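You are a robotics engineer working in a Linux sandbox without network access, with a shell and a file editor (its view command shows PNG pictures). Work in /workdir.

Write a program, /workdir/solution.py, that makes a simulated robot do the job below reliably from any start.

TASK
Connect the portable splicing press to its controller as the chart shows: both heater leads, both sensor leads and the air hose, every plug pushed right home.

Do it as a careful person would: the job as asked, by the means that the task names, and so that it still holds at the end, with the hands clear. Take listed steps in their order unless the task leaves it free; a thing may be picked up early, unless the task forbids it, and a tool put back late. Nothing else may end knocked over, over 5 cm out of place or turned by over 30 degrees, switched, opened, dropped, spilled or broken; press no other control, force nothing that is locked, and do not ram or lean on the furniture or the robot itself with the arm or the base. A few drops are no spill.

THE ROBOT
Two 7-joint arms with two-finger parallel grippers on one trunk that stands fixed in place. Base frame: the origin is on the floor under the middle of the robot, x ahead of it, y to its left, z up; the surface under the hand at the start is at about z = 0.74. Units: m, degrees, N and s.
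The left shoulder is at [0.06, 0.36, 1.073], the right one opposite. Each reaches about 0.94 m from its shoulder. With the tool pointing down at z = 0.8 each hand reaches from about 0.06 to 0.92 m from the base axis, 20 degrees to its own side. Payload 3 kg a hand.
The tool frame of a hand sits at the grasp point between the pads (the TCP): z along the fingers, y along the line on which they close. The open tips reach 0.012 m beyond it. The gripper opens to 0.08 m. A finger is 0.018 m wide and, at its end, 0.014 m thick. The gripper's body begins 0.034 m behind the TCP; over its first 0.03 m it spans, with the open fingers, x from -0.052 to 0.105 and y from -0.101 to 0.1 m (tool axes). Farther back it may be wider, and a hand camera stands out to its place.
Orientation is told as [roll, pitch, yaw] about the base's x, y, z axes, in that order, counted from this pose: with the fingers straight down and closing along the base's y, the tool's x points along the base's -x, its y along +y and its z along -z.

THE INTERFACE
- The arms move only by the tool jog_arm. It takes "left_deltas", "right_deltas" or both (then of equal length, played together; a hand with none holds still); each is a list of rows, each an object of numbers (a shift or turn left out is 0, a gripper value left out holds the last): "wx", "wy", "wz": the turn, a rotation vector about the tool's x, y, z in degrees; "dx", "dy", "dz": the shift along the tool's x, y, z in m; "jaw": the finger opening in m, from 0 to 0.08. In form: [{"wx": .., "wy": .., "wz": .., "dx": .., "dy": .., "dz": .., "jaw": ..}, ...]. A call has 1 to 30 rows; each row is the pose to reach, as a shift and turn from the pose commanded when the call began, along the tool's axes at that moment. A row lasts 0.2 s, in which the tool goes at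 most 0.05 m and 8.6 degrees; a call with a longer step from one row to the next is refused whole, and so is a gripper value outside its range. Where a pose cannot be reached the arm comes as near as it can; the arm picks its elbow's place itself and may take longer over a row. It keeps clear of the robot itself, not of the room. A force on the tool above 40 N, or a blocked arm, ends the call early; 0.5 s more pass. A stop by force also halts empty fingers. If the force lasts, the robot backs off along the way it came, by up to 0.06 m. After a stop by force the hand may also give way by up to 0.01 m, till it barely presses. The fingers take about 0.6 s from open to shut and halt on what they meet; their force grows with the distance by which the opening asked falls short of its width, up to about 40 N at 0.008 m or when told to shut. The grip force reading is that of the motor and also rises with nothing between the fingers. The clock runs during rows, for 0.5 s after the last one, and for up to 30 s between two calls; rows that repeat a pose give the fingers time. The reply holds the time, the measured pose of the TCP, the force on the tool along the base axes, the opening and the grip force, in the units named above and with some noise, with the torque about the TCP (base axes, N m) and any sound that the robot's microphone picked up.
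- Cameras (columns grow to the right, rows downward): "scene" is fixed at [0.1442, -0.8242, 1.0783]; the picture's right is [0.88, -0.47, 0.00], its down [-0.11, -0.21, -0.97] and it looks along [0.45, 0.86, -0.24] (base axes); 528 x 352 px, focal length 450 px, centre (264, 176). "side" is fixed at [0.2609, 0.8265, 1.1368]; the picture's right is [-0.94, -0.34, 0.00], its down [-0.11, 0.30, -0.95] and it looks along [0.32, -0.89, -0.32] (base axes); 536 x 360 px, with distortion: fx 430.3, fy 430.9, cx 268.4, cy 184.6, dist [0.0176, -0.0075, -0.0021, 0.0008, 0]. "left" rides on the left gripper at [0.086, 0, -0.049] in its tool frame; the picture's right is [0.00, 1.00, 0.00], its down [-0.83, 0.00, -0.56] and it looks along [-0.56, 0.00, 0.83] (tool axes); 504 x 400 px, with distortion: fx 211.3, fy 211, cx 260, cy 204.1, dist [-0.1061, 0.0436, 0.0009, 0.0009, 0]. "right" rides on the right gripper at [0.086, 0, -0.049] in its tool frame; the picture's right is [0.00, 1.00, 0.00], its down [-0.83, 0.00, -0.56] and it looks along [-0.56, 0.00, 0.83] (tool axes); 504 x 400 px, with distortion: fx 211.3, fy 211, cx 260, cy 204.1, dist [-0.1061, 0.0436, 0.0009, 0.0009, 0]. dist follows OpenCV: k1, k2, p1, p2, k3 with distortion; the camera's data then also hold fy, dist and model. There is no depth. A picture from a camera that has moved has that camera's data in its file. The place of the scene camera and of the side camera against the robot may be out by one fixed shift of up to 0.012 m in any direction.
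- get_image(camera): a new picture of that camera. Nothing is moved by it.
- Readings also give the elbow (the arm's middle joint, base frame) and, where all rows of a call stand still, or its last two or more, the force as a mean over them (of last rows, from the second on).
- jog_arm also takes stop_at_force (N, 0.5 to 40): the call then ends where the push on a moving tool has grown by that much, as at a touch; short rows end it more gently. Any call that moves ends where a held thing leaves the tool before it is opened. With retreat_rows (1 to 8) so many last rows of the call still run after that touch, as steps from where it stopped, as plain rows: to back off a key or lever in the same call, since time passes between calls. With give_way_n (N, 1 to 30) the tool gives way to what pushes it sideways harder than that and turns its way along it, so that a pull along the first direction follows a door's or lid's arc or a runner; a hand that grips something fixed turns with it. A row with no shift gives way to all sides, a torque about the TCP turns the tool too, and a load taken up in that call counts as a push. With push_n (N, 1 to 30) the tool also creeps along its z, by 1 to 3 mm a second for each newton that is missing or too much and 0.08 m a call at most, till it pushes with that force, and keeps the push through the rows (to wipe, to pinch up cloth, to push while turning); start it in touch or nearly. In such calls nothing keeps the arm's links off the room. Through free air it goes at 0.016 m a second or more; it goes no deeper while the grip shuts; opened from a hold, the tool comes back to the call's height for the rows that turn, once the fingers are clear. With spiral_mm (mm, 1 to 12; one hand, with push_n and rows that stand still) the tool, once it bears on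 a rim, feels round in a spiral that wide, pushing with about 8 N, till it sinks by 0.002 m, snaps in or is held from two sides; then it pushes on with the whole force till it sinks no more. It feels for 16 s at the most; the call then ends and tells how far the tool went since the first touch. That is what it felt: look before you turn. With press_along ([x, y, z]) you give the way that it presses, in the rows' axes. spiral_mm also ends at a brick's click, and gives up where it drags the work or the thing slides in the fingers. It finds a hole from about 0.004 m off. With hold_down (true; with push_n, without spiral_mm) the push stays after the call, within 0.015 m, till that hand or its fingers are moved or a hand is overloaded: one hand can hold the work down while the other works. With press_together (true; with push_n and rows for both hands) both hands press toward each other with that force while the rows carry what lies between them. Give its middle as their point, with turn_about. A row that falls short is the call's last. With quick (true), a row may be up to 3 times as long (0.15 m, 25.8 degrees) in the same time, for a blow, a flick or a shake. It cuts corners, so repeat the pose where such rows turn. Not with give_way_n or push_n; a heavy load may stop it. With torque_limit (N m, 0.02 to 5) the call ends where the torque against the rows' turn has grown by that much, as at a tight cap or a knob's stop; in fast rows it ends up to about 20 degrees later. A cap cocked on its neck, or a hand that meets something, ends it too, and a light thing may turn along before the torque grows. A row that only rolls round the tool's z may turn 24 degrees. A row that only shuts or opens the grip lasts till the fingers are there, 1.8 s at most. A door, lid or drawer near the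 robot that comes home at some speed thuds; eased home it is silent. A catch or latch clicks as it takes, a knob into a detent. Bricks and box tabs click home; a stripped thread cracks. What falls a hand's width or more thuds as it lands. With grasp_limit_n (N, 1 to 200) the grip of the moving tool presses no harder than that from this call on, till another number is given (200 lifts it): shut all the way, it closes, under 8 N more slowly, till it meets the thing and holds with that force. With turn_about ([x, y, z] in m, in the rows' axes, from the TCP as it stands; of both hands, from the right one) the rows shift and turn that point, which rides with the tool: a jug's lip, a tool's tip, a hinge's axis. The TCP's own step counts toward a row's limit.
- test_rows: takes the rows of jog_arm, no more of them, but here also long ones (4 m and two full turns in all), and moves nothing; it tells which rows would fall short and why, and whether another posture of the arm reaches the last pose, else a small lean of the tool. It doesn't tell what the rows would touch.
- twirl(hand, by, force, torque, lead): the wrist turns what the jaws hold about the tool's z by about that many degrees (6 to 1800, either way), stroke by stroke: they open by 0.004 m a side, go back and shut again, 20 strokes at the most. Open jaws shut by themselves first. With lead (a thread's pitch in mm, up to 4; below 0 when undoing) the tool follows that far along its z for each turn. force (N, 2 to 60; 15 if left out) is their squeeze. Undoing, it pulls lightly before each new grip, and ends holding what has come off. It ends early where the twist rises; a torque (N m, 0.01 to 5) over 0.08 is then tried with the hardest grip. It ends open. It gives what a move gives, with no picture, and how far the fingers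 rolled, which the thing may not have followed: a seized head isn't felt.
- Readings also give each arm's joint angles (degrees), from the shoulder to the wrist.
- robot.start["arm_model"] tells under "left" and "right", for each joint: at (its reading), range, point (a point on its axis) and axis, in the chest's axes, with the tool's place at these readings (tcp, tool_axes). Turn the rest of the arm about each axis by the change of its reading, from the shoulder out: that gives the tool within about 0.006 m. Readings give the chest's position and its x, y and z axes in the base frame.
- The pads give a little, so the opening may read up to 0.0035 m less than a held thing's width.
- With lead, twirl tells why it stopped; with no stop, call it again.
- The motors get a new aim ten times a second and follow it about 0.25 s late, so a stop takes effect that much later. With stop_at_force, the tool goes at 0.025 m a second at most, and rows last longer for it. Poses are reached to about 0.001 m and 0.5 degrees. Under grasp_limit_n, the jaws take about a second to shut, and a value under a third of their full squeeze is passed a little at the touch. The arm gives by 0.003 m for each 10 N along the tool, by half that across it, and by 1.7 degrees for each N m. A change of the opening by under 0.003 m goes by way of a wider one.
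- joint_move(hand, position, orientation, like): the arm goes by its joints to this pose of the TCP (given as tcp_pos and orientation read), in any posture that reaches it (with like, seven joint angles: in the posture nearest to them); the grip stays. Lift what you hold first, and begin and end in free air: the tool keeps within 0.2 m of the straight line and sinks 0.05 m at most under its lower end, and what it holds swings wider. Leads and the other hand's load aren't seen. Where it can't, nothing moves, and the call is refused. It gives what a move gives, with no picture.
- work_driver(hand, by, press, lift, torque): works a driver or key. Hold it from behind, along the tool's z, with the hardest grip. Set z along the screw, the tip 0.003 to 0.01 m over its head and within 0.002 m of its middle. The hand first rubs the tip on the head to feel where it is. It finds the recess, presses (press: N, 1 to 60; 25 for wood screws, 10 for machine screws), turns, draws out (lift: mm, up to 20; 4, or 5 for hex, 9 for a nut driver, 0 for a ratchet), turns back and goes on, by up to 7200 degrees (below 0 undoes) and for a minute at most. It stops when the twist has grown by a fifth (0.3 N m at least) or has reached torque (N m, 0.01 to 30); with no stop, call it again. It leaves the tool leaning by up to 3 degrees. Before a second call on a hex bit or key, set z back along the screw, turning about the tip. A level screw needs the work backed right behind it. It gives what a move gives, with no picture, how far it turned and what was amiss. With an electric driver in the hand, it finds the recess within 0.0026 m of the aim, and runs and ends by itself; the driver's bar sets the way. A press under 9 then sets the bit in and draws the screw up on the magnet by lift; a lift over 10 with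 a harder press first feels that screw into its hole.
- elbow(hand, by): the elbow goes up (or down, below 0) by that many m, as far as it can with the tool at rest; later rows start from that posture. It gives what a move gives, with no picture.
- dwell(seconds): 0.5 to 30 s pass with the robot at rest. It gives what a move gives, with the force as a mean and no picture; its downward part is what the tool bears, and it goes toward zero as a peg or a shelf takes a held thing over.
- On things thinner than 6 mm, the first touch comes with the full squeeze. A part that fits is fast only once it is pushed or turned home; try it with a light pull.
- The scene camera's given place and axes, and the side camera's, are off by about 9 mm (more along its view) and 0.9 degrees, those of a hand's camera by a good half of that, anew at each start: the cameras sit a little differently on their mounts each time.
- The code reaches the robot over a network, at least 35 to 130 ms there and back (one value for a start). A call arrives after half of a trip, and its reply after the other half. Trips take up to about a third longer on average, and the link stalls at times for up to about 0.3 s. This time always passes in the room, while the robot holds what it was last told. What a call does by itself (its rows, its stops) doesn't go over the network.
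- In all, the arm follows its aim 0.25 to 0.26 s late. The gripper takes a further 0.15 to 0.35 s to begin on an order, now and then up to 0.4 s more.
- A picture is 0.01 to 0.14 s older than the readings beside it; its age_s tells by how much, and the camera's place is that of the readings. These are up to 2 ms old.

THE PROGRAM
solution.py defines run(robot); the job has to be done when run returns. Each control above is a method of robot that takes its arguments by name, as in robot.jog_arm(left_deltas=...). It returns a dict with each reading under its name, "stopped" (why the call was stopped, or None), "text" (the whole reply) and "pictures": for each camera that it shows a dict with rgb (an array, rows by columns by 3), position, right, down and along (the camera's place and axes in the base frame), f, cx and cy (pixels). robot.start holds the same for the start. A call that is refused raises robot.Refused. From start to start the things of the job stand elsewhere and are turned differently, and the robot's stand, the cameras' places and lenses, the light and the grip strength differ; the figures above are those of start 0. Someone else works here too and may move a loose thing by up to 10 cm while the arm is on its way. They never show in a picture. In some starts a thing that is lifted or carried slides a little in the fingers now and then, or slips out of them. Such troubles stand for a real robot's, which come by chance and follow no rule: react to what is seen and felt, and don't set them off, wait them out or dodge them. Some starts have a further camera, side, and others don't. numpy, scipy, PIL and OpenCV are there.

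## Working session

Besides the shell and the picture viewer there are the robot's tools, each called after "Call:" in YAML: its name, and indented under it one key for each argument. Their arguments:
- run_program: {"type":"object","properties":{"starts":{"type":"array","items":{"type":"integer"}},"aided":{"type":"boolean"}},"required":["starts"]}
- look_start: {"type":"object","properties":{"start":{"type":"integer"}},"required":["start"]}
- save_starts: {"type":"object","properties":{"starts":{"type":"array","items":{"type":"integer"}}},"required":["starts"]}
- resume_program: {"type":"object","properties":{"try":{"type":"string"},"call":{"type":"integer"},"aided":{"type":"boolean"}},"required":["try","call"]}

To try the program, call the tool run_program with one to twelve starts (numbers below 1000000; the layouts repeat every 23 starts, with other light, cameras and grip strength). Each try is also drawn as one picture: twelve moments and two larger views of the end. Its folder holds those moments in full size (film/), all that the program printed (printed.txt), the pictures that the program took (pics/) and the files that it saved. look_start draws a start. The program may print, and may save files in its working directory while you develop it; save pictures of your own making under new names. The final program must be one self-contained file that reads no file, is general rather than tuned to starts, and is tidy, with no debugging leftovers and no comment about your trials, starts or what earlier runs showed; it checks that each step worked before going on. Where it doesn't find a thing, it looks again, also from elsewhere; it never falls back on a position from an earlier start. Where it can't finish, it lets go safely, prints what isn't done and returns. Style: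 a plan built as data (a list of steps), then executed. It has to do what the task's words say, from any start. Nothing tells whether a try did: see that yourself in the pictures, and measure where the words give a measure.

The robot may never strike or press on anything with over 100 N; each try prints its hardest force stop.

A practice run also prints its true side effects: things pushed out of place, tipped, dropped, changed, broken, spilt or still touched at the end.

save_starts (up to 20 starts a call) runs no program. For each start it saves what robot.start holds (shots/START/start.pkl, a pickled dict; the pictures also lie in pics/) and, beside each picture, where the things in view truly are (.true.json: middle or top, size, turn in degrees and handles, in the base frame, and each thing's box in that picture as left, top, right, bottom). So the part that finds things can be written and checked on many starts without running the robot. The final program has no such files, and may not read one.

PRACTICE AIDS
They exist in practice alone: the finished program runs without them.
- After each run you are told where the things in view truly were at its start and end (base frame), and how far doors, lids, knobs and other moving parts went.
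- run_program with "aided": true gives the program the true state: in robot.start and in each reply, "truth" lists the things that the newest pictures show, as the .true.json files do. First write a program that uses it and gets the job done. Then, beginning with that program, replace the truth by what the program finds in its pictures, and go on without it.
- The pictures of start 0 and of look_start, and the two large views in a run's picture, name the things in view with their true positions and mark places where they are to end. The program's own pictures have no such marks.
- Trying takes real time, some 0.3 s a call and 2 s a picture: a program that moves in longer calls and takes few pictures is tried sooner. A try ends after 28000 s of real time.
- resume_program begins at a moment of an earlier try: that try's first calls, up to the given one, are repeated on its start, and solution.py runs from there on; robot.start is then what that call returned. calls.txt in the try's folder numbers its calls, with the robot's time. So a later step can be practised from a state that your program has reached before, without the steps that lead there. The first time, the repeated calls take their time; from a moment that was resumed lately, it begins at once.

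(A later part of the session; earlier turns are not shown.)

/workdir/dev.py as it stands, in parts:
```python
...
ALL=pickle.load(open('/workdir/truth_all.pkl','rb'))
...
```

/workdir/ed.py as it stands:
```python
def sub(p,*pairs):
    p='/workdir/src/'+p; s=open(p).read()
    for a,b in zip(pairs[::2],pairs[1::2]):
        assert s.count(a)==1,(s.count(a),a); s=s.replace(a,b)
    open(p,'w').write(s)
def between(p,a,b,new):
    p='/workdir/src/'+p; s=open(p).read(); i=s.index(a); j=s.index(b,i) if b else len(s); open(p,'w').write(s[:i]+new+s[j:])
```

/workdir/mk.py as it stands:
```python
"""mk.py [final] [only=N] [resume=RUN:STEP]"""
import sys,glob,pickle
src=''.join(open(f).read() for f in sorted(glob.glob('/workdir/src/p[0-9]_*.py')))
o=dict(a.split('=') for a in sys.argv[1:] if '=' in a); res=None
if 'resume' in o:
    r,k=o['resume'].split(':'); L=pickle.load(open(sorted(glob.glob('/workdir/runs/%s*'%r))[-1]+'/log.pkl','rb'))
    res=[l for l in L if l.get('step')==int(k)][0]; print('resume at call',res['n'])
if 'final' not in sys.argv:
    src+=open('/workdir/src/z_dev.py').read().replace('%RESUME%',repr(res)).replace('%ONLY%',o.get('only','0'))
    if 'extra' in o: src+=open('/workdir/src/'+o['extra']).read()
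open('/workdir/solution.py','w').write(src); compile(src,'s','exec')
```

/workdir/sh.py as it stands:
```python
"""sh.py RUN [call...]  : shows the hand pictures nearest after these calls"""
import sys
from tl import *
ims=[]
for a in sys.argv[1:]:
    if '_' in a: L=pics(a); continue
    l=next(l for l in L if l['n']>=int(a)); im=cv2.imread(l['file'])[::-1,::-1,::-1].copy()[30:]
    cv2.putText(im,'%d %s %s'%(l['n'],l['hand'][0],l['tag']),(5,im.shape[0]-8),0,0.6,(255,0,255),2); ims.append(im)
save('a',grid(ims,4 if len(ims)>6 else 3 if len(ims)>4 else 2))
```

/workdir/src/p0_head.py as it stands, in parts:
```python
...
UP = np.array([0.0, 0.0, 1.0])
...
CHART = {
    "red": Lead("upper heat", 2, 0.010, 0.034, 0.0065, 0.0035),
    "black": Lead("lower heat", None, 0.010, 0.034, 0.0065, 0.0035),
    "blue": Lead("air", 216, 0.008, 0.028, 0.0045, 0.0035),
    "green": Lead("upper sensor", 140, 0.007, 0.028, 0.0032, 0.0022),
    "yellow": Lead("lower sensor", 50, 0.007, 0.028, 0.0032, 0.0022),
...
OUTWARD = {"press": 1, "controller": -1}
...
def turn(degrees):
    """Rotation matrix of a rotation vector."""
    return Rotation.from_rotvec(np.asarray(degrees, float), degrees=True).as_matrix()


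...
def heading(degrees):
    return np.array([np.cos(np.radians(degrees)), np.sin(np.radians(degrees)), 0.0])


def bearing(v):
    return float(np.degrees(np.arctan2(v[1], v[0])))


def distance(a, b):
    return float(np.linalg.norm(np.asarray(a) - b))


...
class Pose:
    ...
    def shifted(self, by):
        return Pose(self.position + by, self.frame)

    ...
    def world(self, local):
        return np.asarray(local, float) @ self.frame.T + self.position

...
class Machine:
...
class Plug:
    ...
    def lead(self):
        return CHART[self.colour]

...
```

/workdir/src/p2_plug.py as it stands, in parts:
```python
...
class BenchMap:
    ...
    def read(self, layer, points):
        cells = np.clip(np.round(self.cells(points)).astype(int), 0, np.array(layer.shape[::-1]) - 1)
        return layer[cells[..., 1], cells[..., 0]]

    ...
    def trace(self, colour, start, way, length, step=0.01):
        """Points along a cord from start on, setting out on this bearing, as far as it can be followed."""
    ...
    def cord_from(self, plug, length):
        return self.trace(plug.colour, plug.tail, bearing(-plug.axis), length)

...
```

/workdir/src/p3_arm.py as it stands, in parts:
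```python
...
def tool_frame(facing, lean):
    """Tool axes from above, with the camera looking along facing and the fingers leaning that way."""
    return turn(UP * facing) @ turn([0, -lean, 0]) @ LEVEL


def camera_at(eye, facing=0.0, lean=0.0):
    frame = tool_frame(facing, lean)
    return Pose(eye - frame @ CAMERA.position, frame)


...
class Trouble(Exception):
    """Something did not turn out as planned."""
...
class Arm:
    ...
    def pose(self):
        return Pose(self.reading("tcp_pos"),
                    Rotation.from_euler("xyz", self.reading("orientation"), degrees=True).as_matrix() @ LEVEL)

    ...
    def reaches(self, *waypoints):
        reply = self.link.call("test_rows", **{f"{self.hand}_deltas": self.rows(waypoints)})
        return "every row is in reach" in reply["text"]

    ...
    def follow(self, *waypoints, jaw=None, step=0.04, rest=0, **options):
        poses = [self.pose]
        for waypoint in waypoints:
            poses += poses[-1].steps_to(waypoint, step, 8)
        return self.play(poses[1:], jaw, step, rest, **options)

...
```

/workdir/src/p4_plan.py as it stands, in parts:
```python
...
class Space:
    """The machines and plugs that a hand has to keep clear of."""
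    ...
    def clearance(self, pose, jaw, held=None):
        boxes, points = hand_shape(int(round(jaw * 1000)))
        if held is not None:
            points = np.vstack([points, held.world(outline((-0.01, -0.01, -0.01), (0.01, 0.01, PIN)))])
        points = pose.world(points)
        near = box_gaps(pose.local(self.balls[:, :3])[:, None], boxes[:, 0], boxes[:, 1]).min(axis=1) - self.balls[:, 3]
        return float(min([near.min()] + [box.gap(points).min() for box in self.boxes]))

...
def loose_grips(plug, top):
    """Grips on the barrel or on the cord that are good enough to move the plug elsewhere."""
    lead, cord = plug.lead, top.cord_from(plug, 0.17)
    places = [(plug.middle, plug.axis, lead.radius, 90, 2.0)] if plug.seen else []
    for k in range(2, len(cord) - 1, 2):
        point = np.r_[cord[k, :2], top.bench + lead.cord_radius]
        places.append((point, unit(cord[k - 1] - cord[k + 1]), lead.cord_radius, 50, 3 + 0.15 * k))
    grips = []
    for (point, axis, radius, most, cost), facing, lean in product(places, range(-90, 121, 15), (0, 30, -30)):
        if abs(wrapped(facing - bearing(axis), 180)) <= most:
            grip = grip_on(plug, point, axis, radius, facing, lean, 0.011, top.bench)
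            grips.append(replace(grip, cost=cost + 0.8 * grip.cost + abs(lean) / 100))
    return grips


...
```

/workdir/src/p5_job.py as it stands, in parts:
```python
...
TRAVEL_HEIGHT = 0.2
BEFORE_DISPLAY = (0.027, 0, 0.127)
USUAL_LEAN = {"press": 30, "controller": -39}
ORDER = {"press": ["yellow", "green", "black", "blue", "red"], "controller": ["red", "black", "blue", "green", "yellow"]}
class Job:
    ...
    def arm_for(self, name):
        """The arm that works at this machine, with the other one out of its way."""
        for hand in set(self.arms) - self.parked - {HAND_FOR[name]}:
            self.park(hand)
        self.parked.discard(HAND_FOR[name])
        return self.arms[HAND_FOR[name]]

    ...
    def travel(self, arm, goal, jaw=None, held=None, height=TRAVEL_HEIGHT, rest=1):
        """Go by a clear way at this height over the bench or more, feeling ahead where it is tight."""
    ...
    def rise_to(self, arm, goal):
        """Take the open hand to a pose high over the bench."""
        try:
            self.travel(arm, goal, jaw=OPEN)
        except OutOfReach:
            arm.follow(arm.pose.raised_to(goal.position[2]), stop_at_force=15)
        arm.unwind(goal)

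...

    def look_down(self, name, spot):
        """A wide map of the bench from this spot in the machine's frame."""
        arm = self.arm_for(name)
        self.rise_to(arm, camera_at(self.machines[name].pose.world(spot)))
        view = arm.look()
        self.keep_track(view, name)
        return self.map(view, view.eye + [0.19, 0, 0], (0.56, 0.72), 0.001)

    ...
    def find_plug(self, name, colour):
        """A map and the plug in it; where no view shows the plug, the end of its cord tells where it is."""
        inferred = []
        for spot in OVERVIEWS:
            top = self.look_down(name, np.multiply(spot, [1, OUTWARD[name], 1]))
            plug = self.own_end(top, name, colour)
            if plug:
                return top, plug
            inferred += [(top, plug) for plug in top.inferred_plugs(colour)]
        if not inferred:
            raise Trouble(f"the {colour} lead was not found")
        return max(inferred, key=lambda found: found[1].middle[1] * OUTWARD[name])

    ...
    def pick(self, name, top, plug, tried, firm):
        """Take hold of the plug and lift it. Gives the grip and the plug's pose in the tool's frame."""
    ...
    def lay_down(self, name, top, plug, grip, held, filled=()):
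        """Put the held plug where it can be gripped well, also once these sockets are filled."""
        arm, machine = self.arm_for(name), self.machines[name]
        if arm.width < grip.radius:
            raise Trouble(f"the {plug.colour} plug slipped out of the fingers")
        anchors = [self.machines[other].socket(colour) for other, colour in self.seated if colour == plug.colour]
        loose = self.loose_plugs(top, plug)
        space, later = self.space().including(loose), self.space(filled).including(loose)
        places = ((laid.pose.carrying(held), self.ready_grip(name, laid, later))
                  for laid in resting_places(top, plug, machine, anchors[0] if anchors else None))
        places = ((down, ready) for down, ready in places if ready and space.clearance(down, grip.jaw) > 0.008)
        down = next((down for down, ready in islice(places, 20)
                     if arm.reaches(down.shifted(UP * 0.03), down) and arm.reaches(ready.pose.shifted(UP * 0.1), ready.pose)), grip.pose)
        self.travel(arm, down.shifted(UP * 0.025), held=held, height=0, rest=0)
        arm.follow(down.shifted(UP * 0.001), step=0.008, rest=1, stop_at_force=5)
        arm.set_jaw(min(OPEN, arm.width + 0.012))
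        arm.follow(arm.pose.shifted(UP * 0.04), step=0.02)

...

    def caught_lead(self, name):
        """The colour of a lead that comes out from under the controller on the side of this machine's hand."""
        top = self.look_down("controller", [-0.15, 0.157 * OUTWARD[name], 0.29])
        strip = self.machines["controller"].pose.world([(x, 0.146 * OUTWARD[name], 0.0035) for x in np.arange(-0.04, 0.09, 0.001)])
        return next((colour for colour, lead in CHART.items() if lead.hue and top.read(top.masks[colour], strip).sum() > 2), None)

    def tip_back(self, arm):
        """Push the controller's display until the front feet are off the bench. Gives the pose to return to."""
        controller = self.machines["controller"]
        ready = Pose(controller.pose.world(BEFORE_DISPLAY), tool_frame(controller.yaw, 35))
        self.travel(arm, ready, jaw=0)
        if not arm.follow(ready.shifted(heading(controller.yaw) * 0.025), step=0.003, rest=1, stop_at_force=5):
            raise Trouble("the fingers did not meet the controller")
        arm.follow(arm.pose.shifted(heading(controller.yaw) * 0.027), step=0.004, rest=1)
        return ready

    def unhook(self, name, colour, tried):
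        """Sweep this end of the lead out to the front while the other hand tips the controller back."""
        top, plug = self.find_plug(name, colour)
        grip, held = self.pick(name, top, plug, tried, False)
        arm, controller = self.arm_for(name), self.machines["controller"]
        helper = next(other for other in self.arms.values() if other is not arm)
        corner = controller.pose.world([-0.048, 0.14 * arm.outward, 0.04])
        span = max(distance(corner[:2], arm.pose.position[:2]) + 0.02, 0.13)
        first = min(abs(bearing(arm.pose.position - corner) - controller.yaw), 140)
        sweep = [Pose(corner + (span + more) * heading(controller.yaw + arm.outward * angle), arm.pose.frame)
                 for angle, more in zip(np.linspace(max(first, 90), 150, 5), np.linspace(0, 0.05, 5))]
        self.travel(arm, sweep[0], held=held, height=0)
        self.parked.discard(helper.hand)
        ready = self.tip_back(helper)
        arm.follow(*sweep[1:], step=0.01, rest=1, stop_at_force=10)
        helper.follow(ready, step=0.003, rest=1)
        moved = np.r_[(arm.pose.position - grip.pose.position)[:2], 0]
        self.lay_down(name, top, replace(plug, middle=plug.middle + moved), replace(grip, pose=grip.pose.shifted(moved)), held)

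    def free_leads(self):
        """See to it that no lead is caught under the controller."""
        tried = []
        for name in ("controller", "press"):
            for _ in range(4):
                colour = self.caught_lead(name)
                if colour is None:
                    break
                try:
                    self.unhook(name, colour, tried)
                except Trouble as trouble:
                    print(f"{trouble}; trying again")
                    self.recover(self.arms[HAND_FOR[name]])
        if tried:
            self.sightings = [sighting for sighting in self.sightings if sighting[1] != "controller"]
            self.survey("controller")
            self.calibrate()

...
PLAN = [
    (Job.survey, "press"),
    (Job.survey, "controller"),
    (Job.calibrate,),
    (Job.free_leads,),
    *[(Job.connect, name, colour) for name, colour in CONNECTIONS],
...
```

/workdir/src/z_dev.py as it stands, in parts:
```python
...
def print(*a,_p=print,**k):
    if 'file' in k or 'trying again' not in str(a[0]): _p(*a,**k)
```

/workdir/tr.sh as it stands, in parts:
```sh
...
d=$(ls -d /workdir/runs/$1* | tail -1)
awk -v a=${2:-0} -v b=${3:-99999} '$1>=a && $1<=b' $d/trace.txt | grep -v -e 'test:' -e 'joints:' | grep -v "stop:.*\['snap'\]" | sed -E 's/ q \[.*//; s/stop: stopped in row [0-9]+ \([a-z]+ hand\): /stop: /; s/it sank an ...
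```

Call:
run_program:
  starts: [49,61,62]
  aided: true

```text
start 49: the program ran to its end; ended at 207 s after 130 calls; force stops 0; side effects: none; picture: runs/013_start49/film.png
truly, at the start (base frame, m): red heater lead middle [0.609, 0.083, 0.744]; red heater plug middle [0.653, 0.376, 0.75], turned -9.0 degrees; red heater plug middle [0.564, -0.21, 0.75], turned 171.0 degrees; black heater lead middle [0.539, 0.078, 0.744]; black heater plug middle [0.578, 0.372, 0.75], turned -8.0 degrees; black heater plug middle [0.502, -0.216, 0.75], turned 173.0 degrees; blue air hose middle [0.755, -0.105, 0.744]; blue air plug middle [0.69, 0.182, 0.748], turned -167.0 degrees; blue air plug middle [0.82, -0.391, 0.748], turned -167.0 degrees; green sensor lead middle [0.466, 0.024, 0.743]; green sensor plug middle [0.495, 0.316, 0.747], turned -6.0 degrees; green sensor plug middle [0.436, -0.268, 0.747], turned 174.0 degrees; yellow sensor lead middle [0.505, -0.113, 0.745]; yellow sensor plug middle [0.659, 0.112, 0.747], turned 124.0 degrees; yellow sensor plug middle [0.437, -0.393, 0.747], turned -12.0 degrees; portable splicing press middle [0.788, 0.172, 0.824], turned -92.0 degrees
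truly, at the end (base frame, m): red heater lead middle [0.609, 0.083, 0.744]; red heater plug middle [0.653, 0.376, 0.75], turned -9.0 degrees; red heater plug middle [0.564, -0.21, 0.75], turned 171.0 degrees; black heater lead middle [0.539, 0.078, 0.744]; black heater plug middle [0.578, 0.372, 0.75], turned -8.0 degrees; black heater plug middle [0.502, -0.216, 0.75], turned 173.0 degrees; blue air hose middle [0.617, -0.175, 0.744]; blue air plug middle [0.71, 0.098, 0.748], turned 179.0 degrees; blue air plug middle [0.496, -0.441, 0.748], turned 165.0 degrees; green sensor lead middle [0.466, 0.024, 0.743]; green sensor plug middle [0.495, 0.316, 0.747], turned -6.0 degrees; green sensor plug middle [0.436, -0.268, 0.747], turned 174.0 degrees; yellow sensor lead middle [0.505, -0.113, 0.745]; yellow sensor plug middle [0.659, 0.112, 0.747], turned 124.0 degrees; yellow sensor plug middle [0.437, -0.393, 0.747], turned -12.0 degrees; press controller middle [0.744, -0.146, 0.806], turned -85.0 degrees
seated 0 pops 0 real 182

start 61: the program ran to its end; ended at 117 s after 74 calls; force stops 0; side effects: none; picture: runs/013_start61/film.png
truly, at the start (base frame, m): red heater lead middle [0.583, 0.105, 0.744]; red heater plug middle [0.592, 0.402, 0.75], turned -2.0 degrees; red heater plug middle [0.574, -0.191, 0.75], turned 178.0 degrees; black heater lead middle [0.505, 0.117, 0.745]; black heater plug middle [0.515, 0.413, 0.75], turned 179.0 degrees; black heater plug middle [0.512, -0.18, 0.75], turned 3.0 degrees; blue air hose middle [0.676, -0.037, 0.744]; blue air plug middle [0.614, 0.25, 0.748], turned -168.0 degrees; blue air plug middle [0.736, -0.324, 0.75], turned 75.0 degrees; green sensor lead middle [0.532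, -0.069, 0.743]; green sensor plug middle [0.519, 0.222, 0.747], turned -6.0 degrees; green sensor plug middle [0.548, -0.36, 0.747], turned -177.0 degrees; yellow sensor lead middle [0.54, 0.024, 0.744]; yellow sensor plug middle [0.539, 0.316, 0.747], turned -178.0 degrees; yellow sensor plug middle [0.53, -0.267, 0.747], turned -3.0 degrees; press controller middle [0.748, -0.136, 0.806], turned -94.0 degrees
truly, at the end (base frame, m): red heater lead middle [0.582, 0.106, 0.744]; red heater plug middle [0.592, 0.402, 0.75], turned -2.0 degrees; red heater plug middle [0.553, -0.188, 0.75], turned 168.0 degrees; black heater lead middle [0.505, 0.117, 0.745]; black heater plug middle [0.515, 0.413, 0.75], turned 179.0 degrees; black heater plug middle [0.512, -0.18, 0.75], turned 3.0 degrees; blue air hose middle [0.595, -0.108, 0.747]; blue air plug middle [0.653, 0.174, 0.748], turned -175.0 degrees; blue air plug middle [0.469, -0.369, 0.748], turned -21.0 degrees; green sensor lead middle [0.523, -0.068, 0.743]; green sensor plug middle [0.52, 0.222, 0.747], turned 174.0 degrees; green sensor plug middle [0.49, -0.354, 0.747], turned -16.0 degrees; yellow sensor lead middle [0.537, 0.025, 0.744]; yellow sensor plug middle [0.538, 0.316, 0.747], turned -178.0 degrees; yellow sensor plug middle [0.494, -0.259, 0.747], turned -27.0 degrees; press controller middle [0.749, -0.136, 0.806], turned -94.0 degrees
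seated 0 pops 0 real 126

start 62: the program ran to its end; ended at 196 s after 122 calls; force stops 0; side effects: none; picture: runs/013_start62/film.png
truly, at the start (base frame, m): red heater lead middle [0.617, 0.055, 0.747]; red heater plug middle [0.627, 0.351, 0.75], turned -2.0 degrees; red heater plug middle [0.569, -0.235, 0.75], turned 162.0 degrees; black heater lead middle [0.595, -0.074, 0.745]; black heater plug middle [0.547, 0.219, 0.75], turned -171.0 degrees; black heater plug middle [0.64, -0.367, 0.75], turned 6.0 degrees; blue air hose middle [0.73, -0.123, 0.744]; blue air plug middle [0.669, 0.164, 0.748], turned -168.0 degrees; blue air plug middle [0.791, -0.41, 0.748], turned -168.0 degrees; green sensor lead middle [0.481, 0.039, 0.743]; green sensor plug middle [0.48, 0.332, 0.747], turned 0.0 degrees; green sensor plug middle [0.482, -0.255, 0.747], turned -180.0 degrees; yellow sensor lead middle [0.589, -0.074, 0.743]; yellow sensor plug middle [0.584, 0.219, 0.747], turned 1.0 degrees; yellow sensor plug middle [0.593, -0.368, 0.747], turned -179.0 degrees; portable splicing press middle [0.818, 0.196, 0.824], turned -78.0 degrees
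truly, at the end (base frame, m): red heater lead middle [0.617, 0.055, 0.747]; red heater plug middle [0.627, 0.351, 0.75], turned -2.0 degrees; red heater plug middle [0.569, -0.235, 0.75], turned 162.0 degrees; black heater lead middle [0.595, -0.074, 0.745]; black heater plug middle [0.547, 0.219, 0.75], turned -171.0 degrees; black heater plug middle [0.64, -0.367, 0.75], turned 6.0 degrees; blue air hose middle [0.736, -0.226, 0.744]; blue air plug middle [0.705, 0.062, 0.748], turned -163.0 degrees; blue air plug middle [0.685, -0.51, 0.748], turned 158.0 degrees; green sensor lead middle [0.481, 0.039, 0.743]; green sensor plug middle [0.48, 0.332, 0.747], turned 0.0 degrees; green sensor plug middle [0.482, -0.255, 0.747], turned -180.0 degrees; yellow sensor lead middle [0.589, -0.074, 0.743]; yellow sensor plug middle [0.584, 0.219, 0.747], turned 1.0 degrees; yellow sensor plug middle [0.593, -0.368, 0.747], turned -179.0 degrees; portable splicing press middle [0.818, 0.196, 0.824], turned -78.0 degrees
FAILED 3 joint_move was refused: it found no way there; nothing moved
seated 0 pops 0 real 160
```

```bash
cd /workdir && for s in 49 61 62; do echo $s; awk '$1>=20' runs/013_start$s/trace.txt | sed -E 's/stop: stopped in row [0-9]+ \([a-z]+ hand\): /stop: /; s/the force on the tool changed[^[]*/touch /; s/^ +//; s/ +/ /g; s/, /,/g; s/\.0,/,/g' | cut -c1-150; done
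```

```text
49
23 32.2 STEP 2 calibrate
23 32.2 STEP 3 free_leads
25 36.3 caught controller blue
31 43.8 test: right hand would fall short: row 1 (row 1: the arm is stretched; short by 0.042 m and 10.0 degrees; no clear posture reaches the last po
32 43.8 test: right hand would fall short: row 1 (row 1: the arm is stretched; short by 0.04 m and 15.0 degrees; no clear posture reaches the last pos
33 43.8 test: right hand would fall short: row 1 (row 1: the arm is stretched; short by 0.015 m and 3.0 degrees; no clear posture reaches the last pos
37 47.5 grip blue [0.821,-0.388] -77 r8.0 face 90 skew -13 lean 0 jaw 34 cost 2.1 [(90,0)]
44 58.2 picked firm=False w 14.6 [14.1,-0.5,5.5]
48 69.5 stop: touch [] [0.7596,-0.1439,0.8672] [0.1,0.2,0.4]
49 71.8 tipped [-15,-1,6.0] [0.032,-0.001,0.002]
61 98.4 laid [0.5,-0.43] face 95
65 105.6 caught press blue
74 118.4 TROUBLE choose_grip there is no room to grip the blue plug
79 129.1 caught press blue
88 141.4 TROUBLE choose_grip there is no room to grip the blue plug
93 151.8 caught press blue
102 163.6 TROUBLE choose_grip there is no room to grip the blue plug
107 173.9 caught press blue
116 186.3 TROUBLE choose_grip there is no room to grip the blue plug
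130 207.0 END
61
23 31.7 STEP 2 calibrate
23 31.7 STEP 3 free_leads
25 35.1 caught controller blue
34 43.6 grip blue [0.735,-0.321] -78 PITCH 7 z1 r8.0 face -75 skew 3 lean -30 jaw 28 cost 2.3 [(98,2)]
44 60.4 picked firm=False w 15.5 [-10.4,-1,-1.6]
48 71.7 stop: touch [] [0.7639,-0.1374,0.866] [-0.6,-1,-0.3]
49 73.9 tipped [-14,2,3.0] [0.032,-0.006,0.0]
59 95.3 stop: touch [] [0.471,-0.3594,0.7689] [0.2,-0.1,0.9]
61 97.9 laid [0.47,-0.361] face -95
74 116.7 END
62
23 31.8 STEP 2 calibrate
23 31.8 STEP 3 free_leads
25 34.3 caught controller blue
31 40.2 test: right hand would fall short: row 1 (row 1: the arm is stretched; short by 0.027 m and 6.0 degrees; no clear posture reaches the last pos
32 40.2 test: right hand would fall short: row 1 (row 1: the arm is stretched; short by 0.006 m and 2.0 degrees; no clear posture reaches the last pos
33 40.2 test: right hand would fall short: row 1 (row 1: the arm is stretched; short by 0.026 m and 9.0 degrees; no clear posture reaches the last pos
37 43.0 grip blue [0.79,-0.407] -78 r8.0 face -75 skew 3 lean 0 jaw 28 cost 2.0 [(90,0)]
44 54.4 picked firm=False w 14.4 [-14.2,0.9,5.6]
47 63.5 TROUBLE travel the arm fell short of its goal
52 76.2 caught controller blue
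61 84.3 grip blue [0.695,-0.445] -104 r8.0 face 75 skew -1 lean 0 jaw 27 cost 2.0 [(90,0)]
68 96.0 picked firm=False w 14.7 [14.4,0.6,5.7]
71 103.5 TROUBLE travel the arm fell short of its goal
76 116.2 caught controller blue
85 124.6 grip blue [0.691,-0.466] -107 r8.0 face 75 skew 2 lean 0 jaw 28 cost 2.0 [(90,0)]
90 134.7 picked firm=False w 14.3 [14,-0.7,4.5]
93 142.6 TROUBLE travel the arm fell short of its goal
98 155.7 caught controller blue
107 164.3 grip blue [0.688,-0.486] -107 r8.0 face 75 skew 2 lean 0 jaw 28 cost 2.0 [(90,0)]
113 174.8 picked firm=False w 14.6 [14.1,-0.4,4.8]
116 182.5 TROUBLE travel the arm fell short of its goal
120 195.7 TROUBLE travel the arm fell short of its goal
122 196.4 TROUBLE look_down joint_move was refused: it found no way there; nothing moved
122 196.4 FAILED joint_move was refused: it found no way there; nothing moved
122 196.4 END
```

```bash
cd /workdir && python sh.py 013_start49 50 51 65 73 013_start61 50 51 013_start62 25 52; tail -12 runs/013_start62/calls.txt | cut -c1-250; grep -n '^ *4[5-8]' runs/013_start62/calls.txt | cut -c1-250
```

```text
110 170.6 s jog_arm
111 172.3 s jog_arm
112 173.7 s jog_arm
113 174.8 s jog_arm
114 175.8 s jog_arm
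115 181.1 s jog_arm
116 182.5 s jog_arm
117 183.8 s jog_arm
118 185.6 s jog_arm
119 191.2 s jog_arm
120 195.7 s jog_arm
121 196.4 s jog_arm
45:45 56.0 s jog_arm
46:46 61.8 s jog_arm
47:47 63.5 s jog_arm
48:48 64.9 s jog_arm
```

View /workdir/v/a.png

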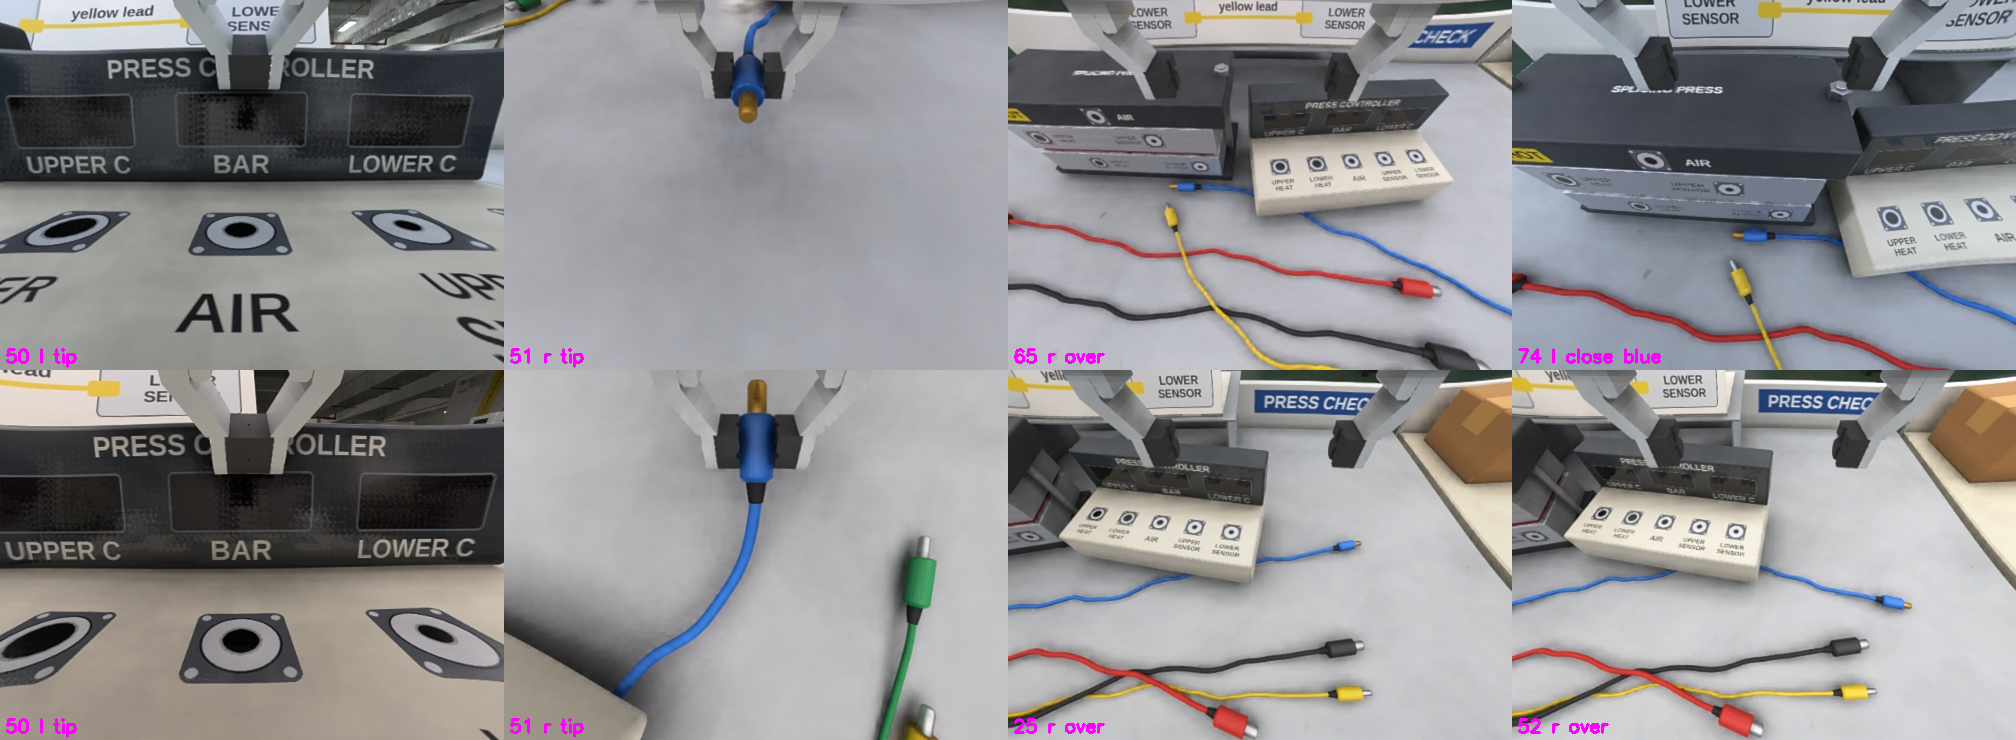

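```bash
cd /workdir && python - <<'E'
from ed import *
P='p5_job.py'
between(P,'    def caught_lead(','    def free_leads','''    def caught_lead(self, name):
        """The colour of a lead that comes out from under the controller on the side of this machine's hand."""
        side, frame = OUTWARD[name], self.machines["controller"].pose
        top = self.look_down(name, frame.world([-0.23, 0.157 * side, 0.29]))
        strip = frame.world([(x, 0.146 * side, 0.0035) for x in np.arange(-0.04, 0.09, 0.001)])
        return next((colour for colour, lead in CHART.items() if lead.hue and top.read(top.masks[colour], strip).sum() > 2), None)

    def tip_back(self, arm):
        """Push the controller's display until the front feet are off the bench. Gives the pose to return to."""
        controller, space = self.machines["controller"], self.space()
        ahead = heading(controller.yaw)
        poses = (Pose(controller.pose.world([0.027, side * arm.outward, 0.125]), tool_frame(controller.yaw - slew * arm.outward, lean))
                 for side, slew, lean in product((0, 0.03, 0.06, 0.09), (0, 15), (35, 52)))
        ready = next((pose for pose in poses if space.clearance(pose, 0) > 0.005 and arm.reaches(pose, pose.shifted(ahead * 0.045))), None)
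        if ready is None:
            raise Trouble("the controller's display is out of reach")
        self.parked.discard(arm.hand)
        self.travel(arm, ready, jaw=0)
        if not arm.follow(ready.shifted(ahead * 0.025), step=0.003, rest=1, stop_at_force=5):
            raise Trouble("the fingers did not meet the controller")
        arm.follow(arm.pose.shifted(ahead * 0.027), step=0.004, rest=1)
        return ready

    def unhook(self, name, colour, tried):
        """Sweep this end of the lead out to the front while the other hand tips the controller back."""
        top, plug = self.find_plug(name, colour)
        grip, held = self.pick(name, top, plug, tried, False)
        arm, controller = self.arm_for(name), self.machines["controller"]
        helper = next(other for other in self.arms.values() if other is not arm)
        corner = controller.pose.world([-0.048, 0.14 * arm.outward, 0.04])
        span = max(distance(corner[:2], arm.pose.position[:2]), 0.11)
        first = np.clip(abs(bearing(arm.pose.position - corner) - controller.yaw), 90, 140)
        sweep = [Pose(corner + (span + more) * heading(controller.yaw + arm.outward * angle), arm.pose.frame)
                 for angle, more in zip(np.linspace(first, 150, 5), np.linspace(0, 0.015 * len(tried), 5))]
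        self.travel(arm, sweep[0], held=held, height=0)
        ready = self.tip_back(helper)
        arm.follow(*sweep[1:], step=0.01, rest=1, stop_at_force=10)
        helper.follow(ready, step=0.003, rest=1)
        self.put_down(arm, arm.pose.shifted(UP * (grip.pose.position[2] - arm.pose.position[2])))

''')
sub(P,'''        tried = []
        for name in ("controller", "press"):
            for _ in range(4):
                colour = self.caught_lead(name)
                if colour is None:
                    break
                try:
                    self.unhook(name, colour, tried)
''','''        tried = {"press": [], "controller": []}
        for name in tried:
            for _ in range(4):
                colour = self.caught_lead(name)
                if colour is None:
                    break
                try:
                    self.unhook(name, colour, tried[name])
''','        if tried:\n','        if any(tried.values()):\n','BEFORE_DISPLAY = (0.027, 0, 0.127)\n','',
'''    def look_down(self, name, spot):
        """A wide map of the bench from this spot in the machine's frame."""
        arm = self.arm_for(name)
        self.rise_to(arm, camera_at(self.machines[name].pose.world(spot)))
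''','''    def look_down(self, name, eye):
        """A wide map of the bench, seen by the hand that works at this machine."""
        arm = self.arm_for(name)
        self.rise_to(arm, camera_at(eye))
''','self.look_down(name, np.multiply(spot, [1, OUTWARD[name], 1]))','self.look_down(name, self.machines[name].pose.world(np.multiply(spot, [1, OUTWARD[name], 1])))',
'''rest=0)
        arm.follow(down.shifted(UP * 0.001)''','''rest=0)
        self.put_down(arm, down)

    def put_down(self, arm, down):
        arm.follow(down.shifted(UP * 0.001)''',
'''    (Job.survey, "press"),
    (Job.survey, "controller"),
''','''    (Job.survey, "controller"),
    (Job.survey, "press"),
''')
sub('p4_plan.py','top.cord_from(plug, 0.17)','top.cord_from(plug, 0.25)')
E
python mk.py only=4
```

```text
(no output)
```

Call:
run_program:
  starts: [49,61,62]

```text
start 49: the program ran to its end; ended at 178 s after 108 calls; force stops 0; side effects: none; picture: runs/014_start49/film.png
truly, at the start (base frame, m): red heater lead middle [0.609, 0.083, 0.744]; red heater plug middle [0.653, 0.376, 0.75], turned -9.0 degrees; red heater plug middle [0.564, -0.21, 0.75], turned 171.0 degrees; black heater lead middle [0.539, 0.078, 0.744]; black heater plug middle [0.578, 0.372, 0.75], turned -8.0 degrees; black heater plug middle [0.502, -0.216, 0.75], turned 173.0 degrees; blue air hose middle [0.755, -0.105, 0.744]; blue air plug middle [0.69, 0.182, 0.748], turned -167.0 degrees; blue air plug middle [0.82, -0.391, 0.748], turned -167.0 degrees; green sensor lead middle [0.466, 0.024, 0.743]; green sensor plug middle [0.495, 0.316, 0.747], turned -6.0 degrees; green sensor plug middle [0.436, -0.268, 0.747], turned 174.0 degrees; yellow sensor lead middle [0.505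, -0.113, 0.745]; yellow sensor plug middle [0.659, 0.112, 0.747], turned 124.0 degrees; yellow sensor plug middle [0.437, -0.393, 0.747], turned -12.0 degrees; portable splicing press middle [0.788, 0.172, 0.824], turned -92.0 degrees
truly, at the end (base frame, m): red heater lead middle [0.609, 0.083, 0.744]; red heater plug middle [0.653, 0.376, 0.75], turned -9.0 degrees; red heater plug middle [0.565, -0.21, 0.75], turned 171.0 degrees; black heater lead middle [0.54, 0.078, 0.744]; black heater plug middle [0.578, 0.372, 0.75], turned -8.0 degrees; black heater plug middle [0.503, -0.216, 0.75], turned 172.0 degrees; blue air hose middle [0.634, -0.154, 0.745]; blue air plug middle [0.503, 0.047, 0.749], turned -3.0 degrees; blue air plug middle [0.547, -0.399, 0.748], turned -37.0 degrees; green sensor lead middle [0.465, 0.024, 0.743]; green sensor plug middle [0.495, 0.316, 0.747], turned -5.0 degrees; green sensor plug middle [0.436, -0.268, 0.747], turned 174.0 degrees; yellow sensor lead middle [0.501, -0.113, 0.744]; yellow sensor plug middle [0.653, 0.114, 0.747], turned -62.0 degrees; yellow sensor plug middle [0.435, -0.393, 0.747], turned 168.0 degrees; press controller middle [0.744, -0.146, 0.806], turned -85.0 degrees
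seated 0 pops 0 real 196

start 61: the program ran to its end; ended at 111 s after 74 calls; force stops 0; side effects: none; picture: runs/014_start61/film.png
truly, at the start (base frame, m): red heater lead middle [0.583, 0.105, 0.744]; red heater plug middle [0.592, 0.402, 0.75], turned -2.0 degrees; red heater plug middle [0.574, -0.191, 0.75], turned 178.0 degrees; black heater lead middle [0.505, 0.117, 0.745]; black heater plug middle [0.515, 0.413, 0.75], turned 179.0 degrees; black heater plug middle [0.512, -0.18, 0.75], turned 3.0 degrees; blue air hose middle [0.676, -0.037, 0.744]; blue air plug middle [0.614, 0.25, 0.748], turned -168.0 degrees; blue air plug middle [0.736, -0.324, 0.75], turned 75.0 degrees; green sensor lead middle [0.532, -0.069, 0.743]; green sensor plug middle [0.519, 0.222, 0.747], turned -6.0 degrees; green sensor plug middle [0.548, -0.36, 0.747], turned -177.0 degrees; yellow sensor lead middle [0.54, 0.024, 0.744]; yellow sensor plug middle [0.539, 0.316, 0.747], turned -178.0 degrees; yellow sensor plug middle [0.53, -0.267, 0.747], turned -3.0 degrees; press controller middle [0.748, -0.136, 0.806], turned -94.0 degrees
truly, at the end (base frame, m): red heater lead middle [0.584, 0.109, 0.744]; red heater plug middle [0.592, 0.405, 0.75], turned -2.0 degrees; red heater plug middle [0.566, -0.186, 0.75], turned 173.0 degrees; black heater lead middle [0.505, 0.117, 0.745]; black heater plug middle [0.515, 0.413, 0.75], turned 179.0 degrees; black heater plug middle [0.512, -0.18, 0.75], turned 3.0 degrees; blue air hose middle [0.641, -0.061, 0.746]; blue air plug middle [0.649, 0.225, 0.748], turned -164.0 degrees; blue air plug middle [0.552, -0.335, 0.749], turned -7.0 degrees; green sensor lead middle [0.531, -0.07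, 0.743]; green sensor plug middle [0.519, 0.222, 0.747], turned -5.0 degrees; green sensor plug middle [0.537, -0.362, 0.747], turned 175.0 degrees; yellow sensor lead middle [0.54, 0.024, 0.744]; yellow sensor plug middle [0.539, 0.316, 0.747], turned -178.0 degrees; yellow sensor plug middle [0.53, -0.267, 0.747], turned -3.0 degrees; press controller middle [0.749, -0.136, 0.806], turned -94.0 degrees
seated 0 pops 0 real 124

start 62: the program ran to its end; ended at 159 s after 152 calls; force stops 0; side effects: none; picture: runs/014_start62/film.png
truly, at the start (base frame, m): red heater lead middle [0.617, 0.055, 0.747]; red heater plug middle [0.627, 0.351, 0.75], turned -2.0 degrees; red heater plug middle [0.569, -0.235, 0.75], turned 162.0 degrees; black heater lead middle [0.595, -0.074, 0.745]; black heater plug middle [0.547, 0.219, 0.75], turned -171.0 degrees; black heater plug middle [0.64, -0.367, 0.75], turned 6.0 degrees; blue air hose middle [0.73, -0.123, 0.744]; blue air plug middle [0.669, 0.164, 0.748], turned -168.0 degrees; blue air plug middle [0.791, -0.41, 0.748], turned -168.0 degrees; green sensor lead middle [0.481, 0.039, 0.743]; green sensor plug middle [0.48, 0.332, 0.747], turned 0.0 degrees; green sensor plug middle [0.482, -0.255, 0.747], turned -180.0 degrees; yellow sensor lead middle [0.589, -0.074, 0.743]; yellow sensor plug middle [0.584, 0.219, 0.747], turned 1.0 degrees; yellow sensor plug middle [0.593, -0.368, 0.747], turned -179.0 degrees; portable splicing press middle [0.818, 0.196, 0.824], turned -78.0 degrees
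truly, at the end (base frame, m): red heater lead middle [0.617, 0.055, 0.747]; red heater plug middle [0.627, 0.351, 0.75], turned -2.0 degrees; red heater plug middle [0.569, -0.235, 0.75], turned 162.0 degrees; black heater lead middle [0.595, -0.074, 0.745]; black heater plug middle [0.547, 0.219, 0.75], turned -171.0 degrees; black heater plug middle [0.64, -0.367, 0.75], turned 6.0 degrees; blue air hose middle [0.728, -0.156, 0.744]; blue air plug middle [0.677, 0.13, 0.748], turned -164.0 degrees; blue air plug middle [0.704, -0.442, 0.748], turned -11.0 degrees; green sensor lead middle [0.481, 0.039, 0.743]; green sensor plug middle [0.48, 0.332, 0.747], turned 0.0 degrees; green sensor plug middle [0.482, -0.255, 0.747], turned -180.0 degrees; yellow sensor lead middle [0.589, -0.074, 0.743]; yellow sensor plug middle [0.584, 0.219, 0.747], turned 1.0 degrees; yellow sensor plug middle [0.593, -0.368, 0.747], turned -179.0 degrees; press controller middle [0.817, -0.128, 0.806], turned -99.0 degrees
seated 0 pops 0 real 165
```

```bash
cd /workdir && cat > tf.sh <<'E'
#!/bin/bash
d=$(ls -d /workdir/runs/$1* | tail -1)
awk -v a=${2:-0} -v b=${3:-99999} '$1>=a && $1<=b' $d/trace.txt | sed -E 's/stop: stopped in row [0-9]+ \([a-z]+ hand\): /stop: /; s/the force on the tool changed[^[]*/touch /; s/^ +//; s/ +/ /g; s/, /,/g; s/\.0,/,/g; s/hand would fall short://' | cut -c1-${4:-130}
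E
chmod +x tf.sh; ./tf.sh 014_start49 20; ./tf.sh 014_start62 20 70
```

```text
22 30.7 STEP 2 calibrate
22 30.7 STEP 3 free_leads
24 35.5 joints: left [64,21,-30,107,13,55,28.0] -> [37,19,-0,107,-0,54,36.0] 1.7s
25 35.5 caught press blue
34 43.8 grip blue [0.69,0.179] 103 r8.0 face 15 skew -88 lean 30 jaw 80 cost 6.8 []
40 54.4 stop: touch [] [0.6857,0.1778,0.7599] [-0.6,0.2,2.9]
42 58.4 picked firm=False w 40.2 [1.3,14.6,12.7]
47 67.8 stop: touch [] [0.7592,-0.1432,0.8643] [0.2,0.4,0.6]
48 70.0 tipped [-15,-2,3.0] [0.031,0.005,-0.001]
53 84.4 stop: touch [] [0.4748,0.0737,0.7608] [-0.1,0.5,0.3]
59 99.3 joints: left [160,-38,-114,105,-40,64,61.0] -> [38,19,-1,107,0,54,36.0] 4.3s
63 105.5 caught controller blue
69 112.0 test: right  row 1 (row 1: the arm is stretched; short by 0.041 m and 10.0 degrees; no clear posture reaches the last pos
70 112.0 test: right  row 1 (row 1: the arm is stretched; short by 0.038 m and 14.0 degrees; no clear posture reaches the last pos
71 112.0 test: right  row 1 (row 1: the arm is stretched; short by 0.013 m and 3.0 degrees; no clear posture reaches the last pose
75 116.2 grip blue [0.818,-0.37] -76 r8.0 face 90 skew -14 lean 0 jaw 34 cost 2.1 []
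81 126.0 picked firm=False w 15.0 [13.6,0.3,4.6]
83 127.9 test: left  row 2 (row 2: the arm is stretched; short by 0.009 m and 0.0 degrees; no clear posture reaches the last pose 
87 137.5 stop: touch [] [0.7589,-0.144,0.865] [-0.2,-0.2,-0.8]
88 139.8 tipped [-16,6,6.0] [0.032,0.002,0.004]
108 177.4 END
22 28.9 STEP 2 calibrate
22 28.9 STEP 3 free_leads
27 37.4 caught controller blue
33 42.9 test: right  row 1 (row 1: the arm is stretched; short by 0.027 m and 6.0 degrees; no clear posture reaches the last pose 
34 42.9 test: right  row 1 (row 1: the arm is stretched; short by 0.006 m and 2.0 degrees; no clear posture reaches the last pose 
35 42.9 test: right  row 1 (row 1: the arm is stretched; short by 0.026 m and 9.0 degrees; no clear posture reaches the last pose 
39 45.6 grip blue [0.79,-0.407] -78 r8.0 face -75 skew 3 lean 0 jaw 28 cost 2.0 []
45 56.1 picked firm=False w 14.4 [-13.3,0.5,4.7]
47 57.7 test: left  row 1,2 (row 1: the arm is stretched; short by 0.008 m and 0.0 degrees; no clear posture reaches the last pose
48 57.7 test: left  row 2 (row 2: the arm is stretched; short by 0.031 m and 0.0 degrees; no clear posture reaches the last pose f
49 57.7 test: left  row 2 (row 2: the arm is stretched; short by 0.046 m and 0.0 degrees; no clear posture reaches the last pose f
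50 57.7 test: left  row 2 (row 2: the arm is stretched; short by 0.027 m and 0.0 degrees; no clear posture reaches the last pose f
51 57.7 test: left  row 2 (row 2: the arm is stretched; short by 0.039 m and 0.0 degrees; no clear posture reaches the last pose f
52 57.7 test: left  row 2 (row 2: the arm is stretched; short by 0.018 m and 0.0 degrees; no clear posture reaches the last pose f
53 57.7 test: left  row 2 (row 2: the arm is stretched; short by 0.033 m and 0.0 degrees; no clear posture reaches the last pose f
54 57.7 test: left  row 2 (row 2: the arm is stretched; short by 0.016 m and 0.0 degrees; no clear posture reaches the last pose f
54 57.7 TROUBLE tip_back the controller's display is out of reach
58 65.8 caught controller blue
67 73.6 grip blue [0.708,-0.428] -104 r8.0 face 75 skew -1 lean 0 jaw 28 cost 2.0 []
```

```bash
cd /workdir && python - <<'E'
from ed import *
P='p5_job.py'
between(P,'        poses = (Pose(controller.pose.world([0.027','        if ready is None','''        poses = (Pose(controller.pose.world([0.024, side * arm.outward, 0.124]),
                      tool_frame(controller.yaw - slew * arm.outward, lean) @ turn([0, 0, -roll * arm.outward]))
                 for push, (slew, lean, roll), side in product((0.044, 0.032), ((0, 35, 0), (15, 52, 0), (15, 48, 90)), (0, 0.04, 0.08, 0.11)))
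''')
between(P,'        poses = (Pose(controller.pose.world([0.024','        self.parked.discard(arm.hand)','''        frames = [tool_frame(controller.yaw - slew * arm.outward, lean) @ turn([0, 0, -roll * arm.outward])
                  for slew, lean, roll in ((0, 35, 0), (15, 52, 0), (15, 48, 90))]
        for push, frame, side in product((0.044, 0.032), frames, (0, 0.04, 0.08, 0.11)):
            ready = Pose(controller.pose.world([0.025, side * arm.outward, 0.124]), frame)
            if space.clearance(ready, 0) > 0.004 and arm.reaches(ready, ready.shifted(ahead * push)):
                break
        else:
            raise Trouble("the controller's display is out of reach")
''')
E
python mk.py; python - <<'E'
from dev import *
M=[Machine(k,*v) for k,v in ALL[16][0].items()]; sp=Space(M,[]); c=M[1]
for slew,lean,roll in ((0, 35, 0), (15, 52, 0), (15, 48, 90)):
    f=tool_frame(c.yaw-slew,lean)@turn([0,0,-roll]); print([round(sp.clearance(Pose(c.pose.world([0.025,s,0.124]),f),0),4) for s in (0,.04,.08,.11)])
E
```

```text
[0.0137, 0.0137, -0.012, -0.0166]
[0.0099, 0.0002, -0.0172, -0.0278]
[0.008, 0.008, 0.008, -0.0064]
```

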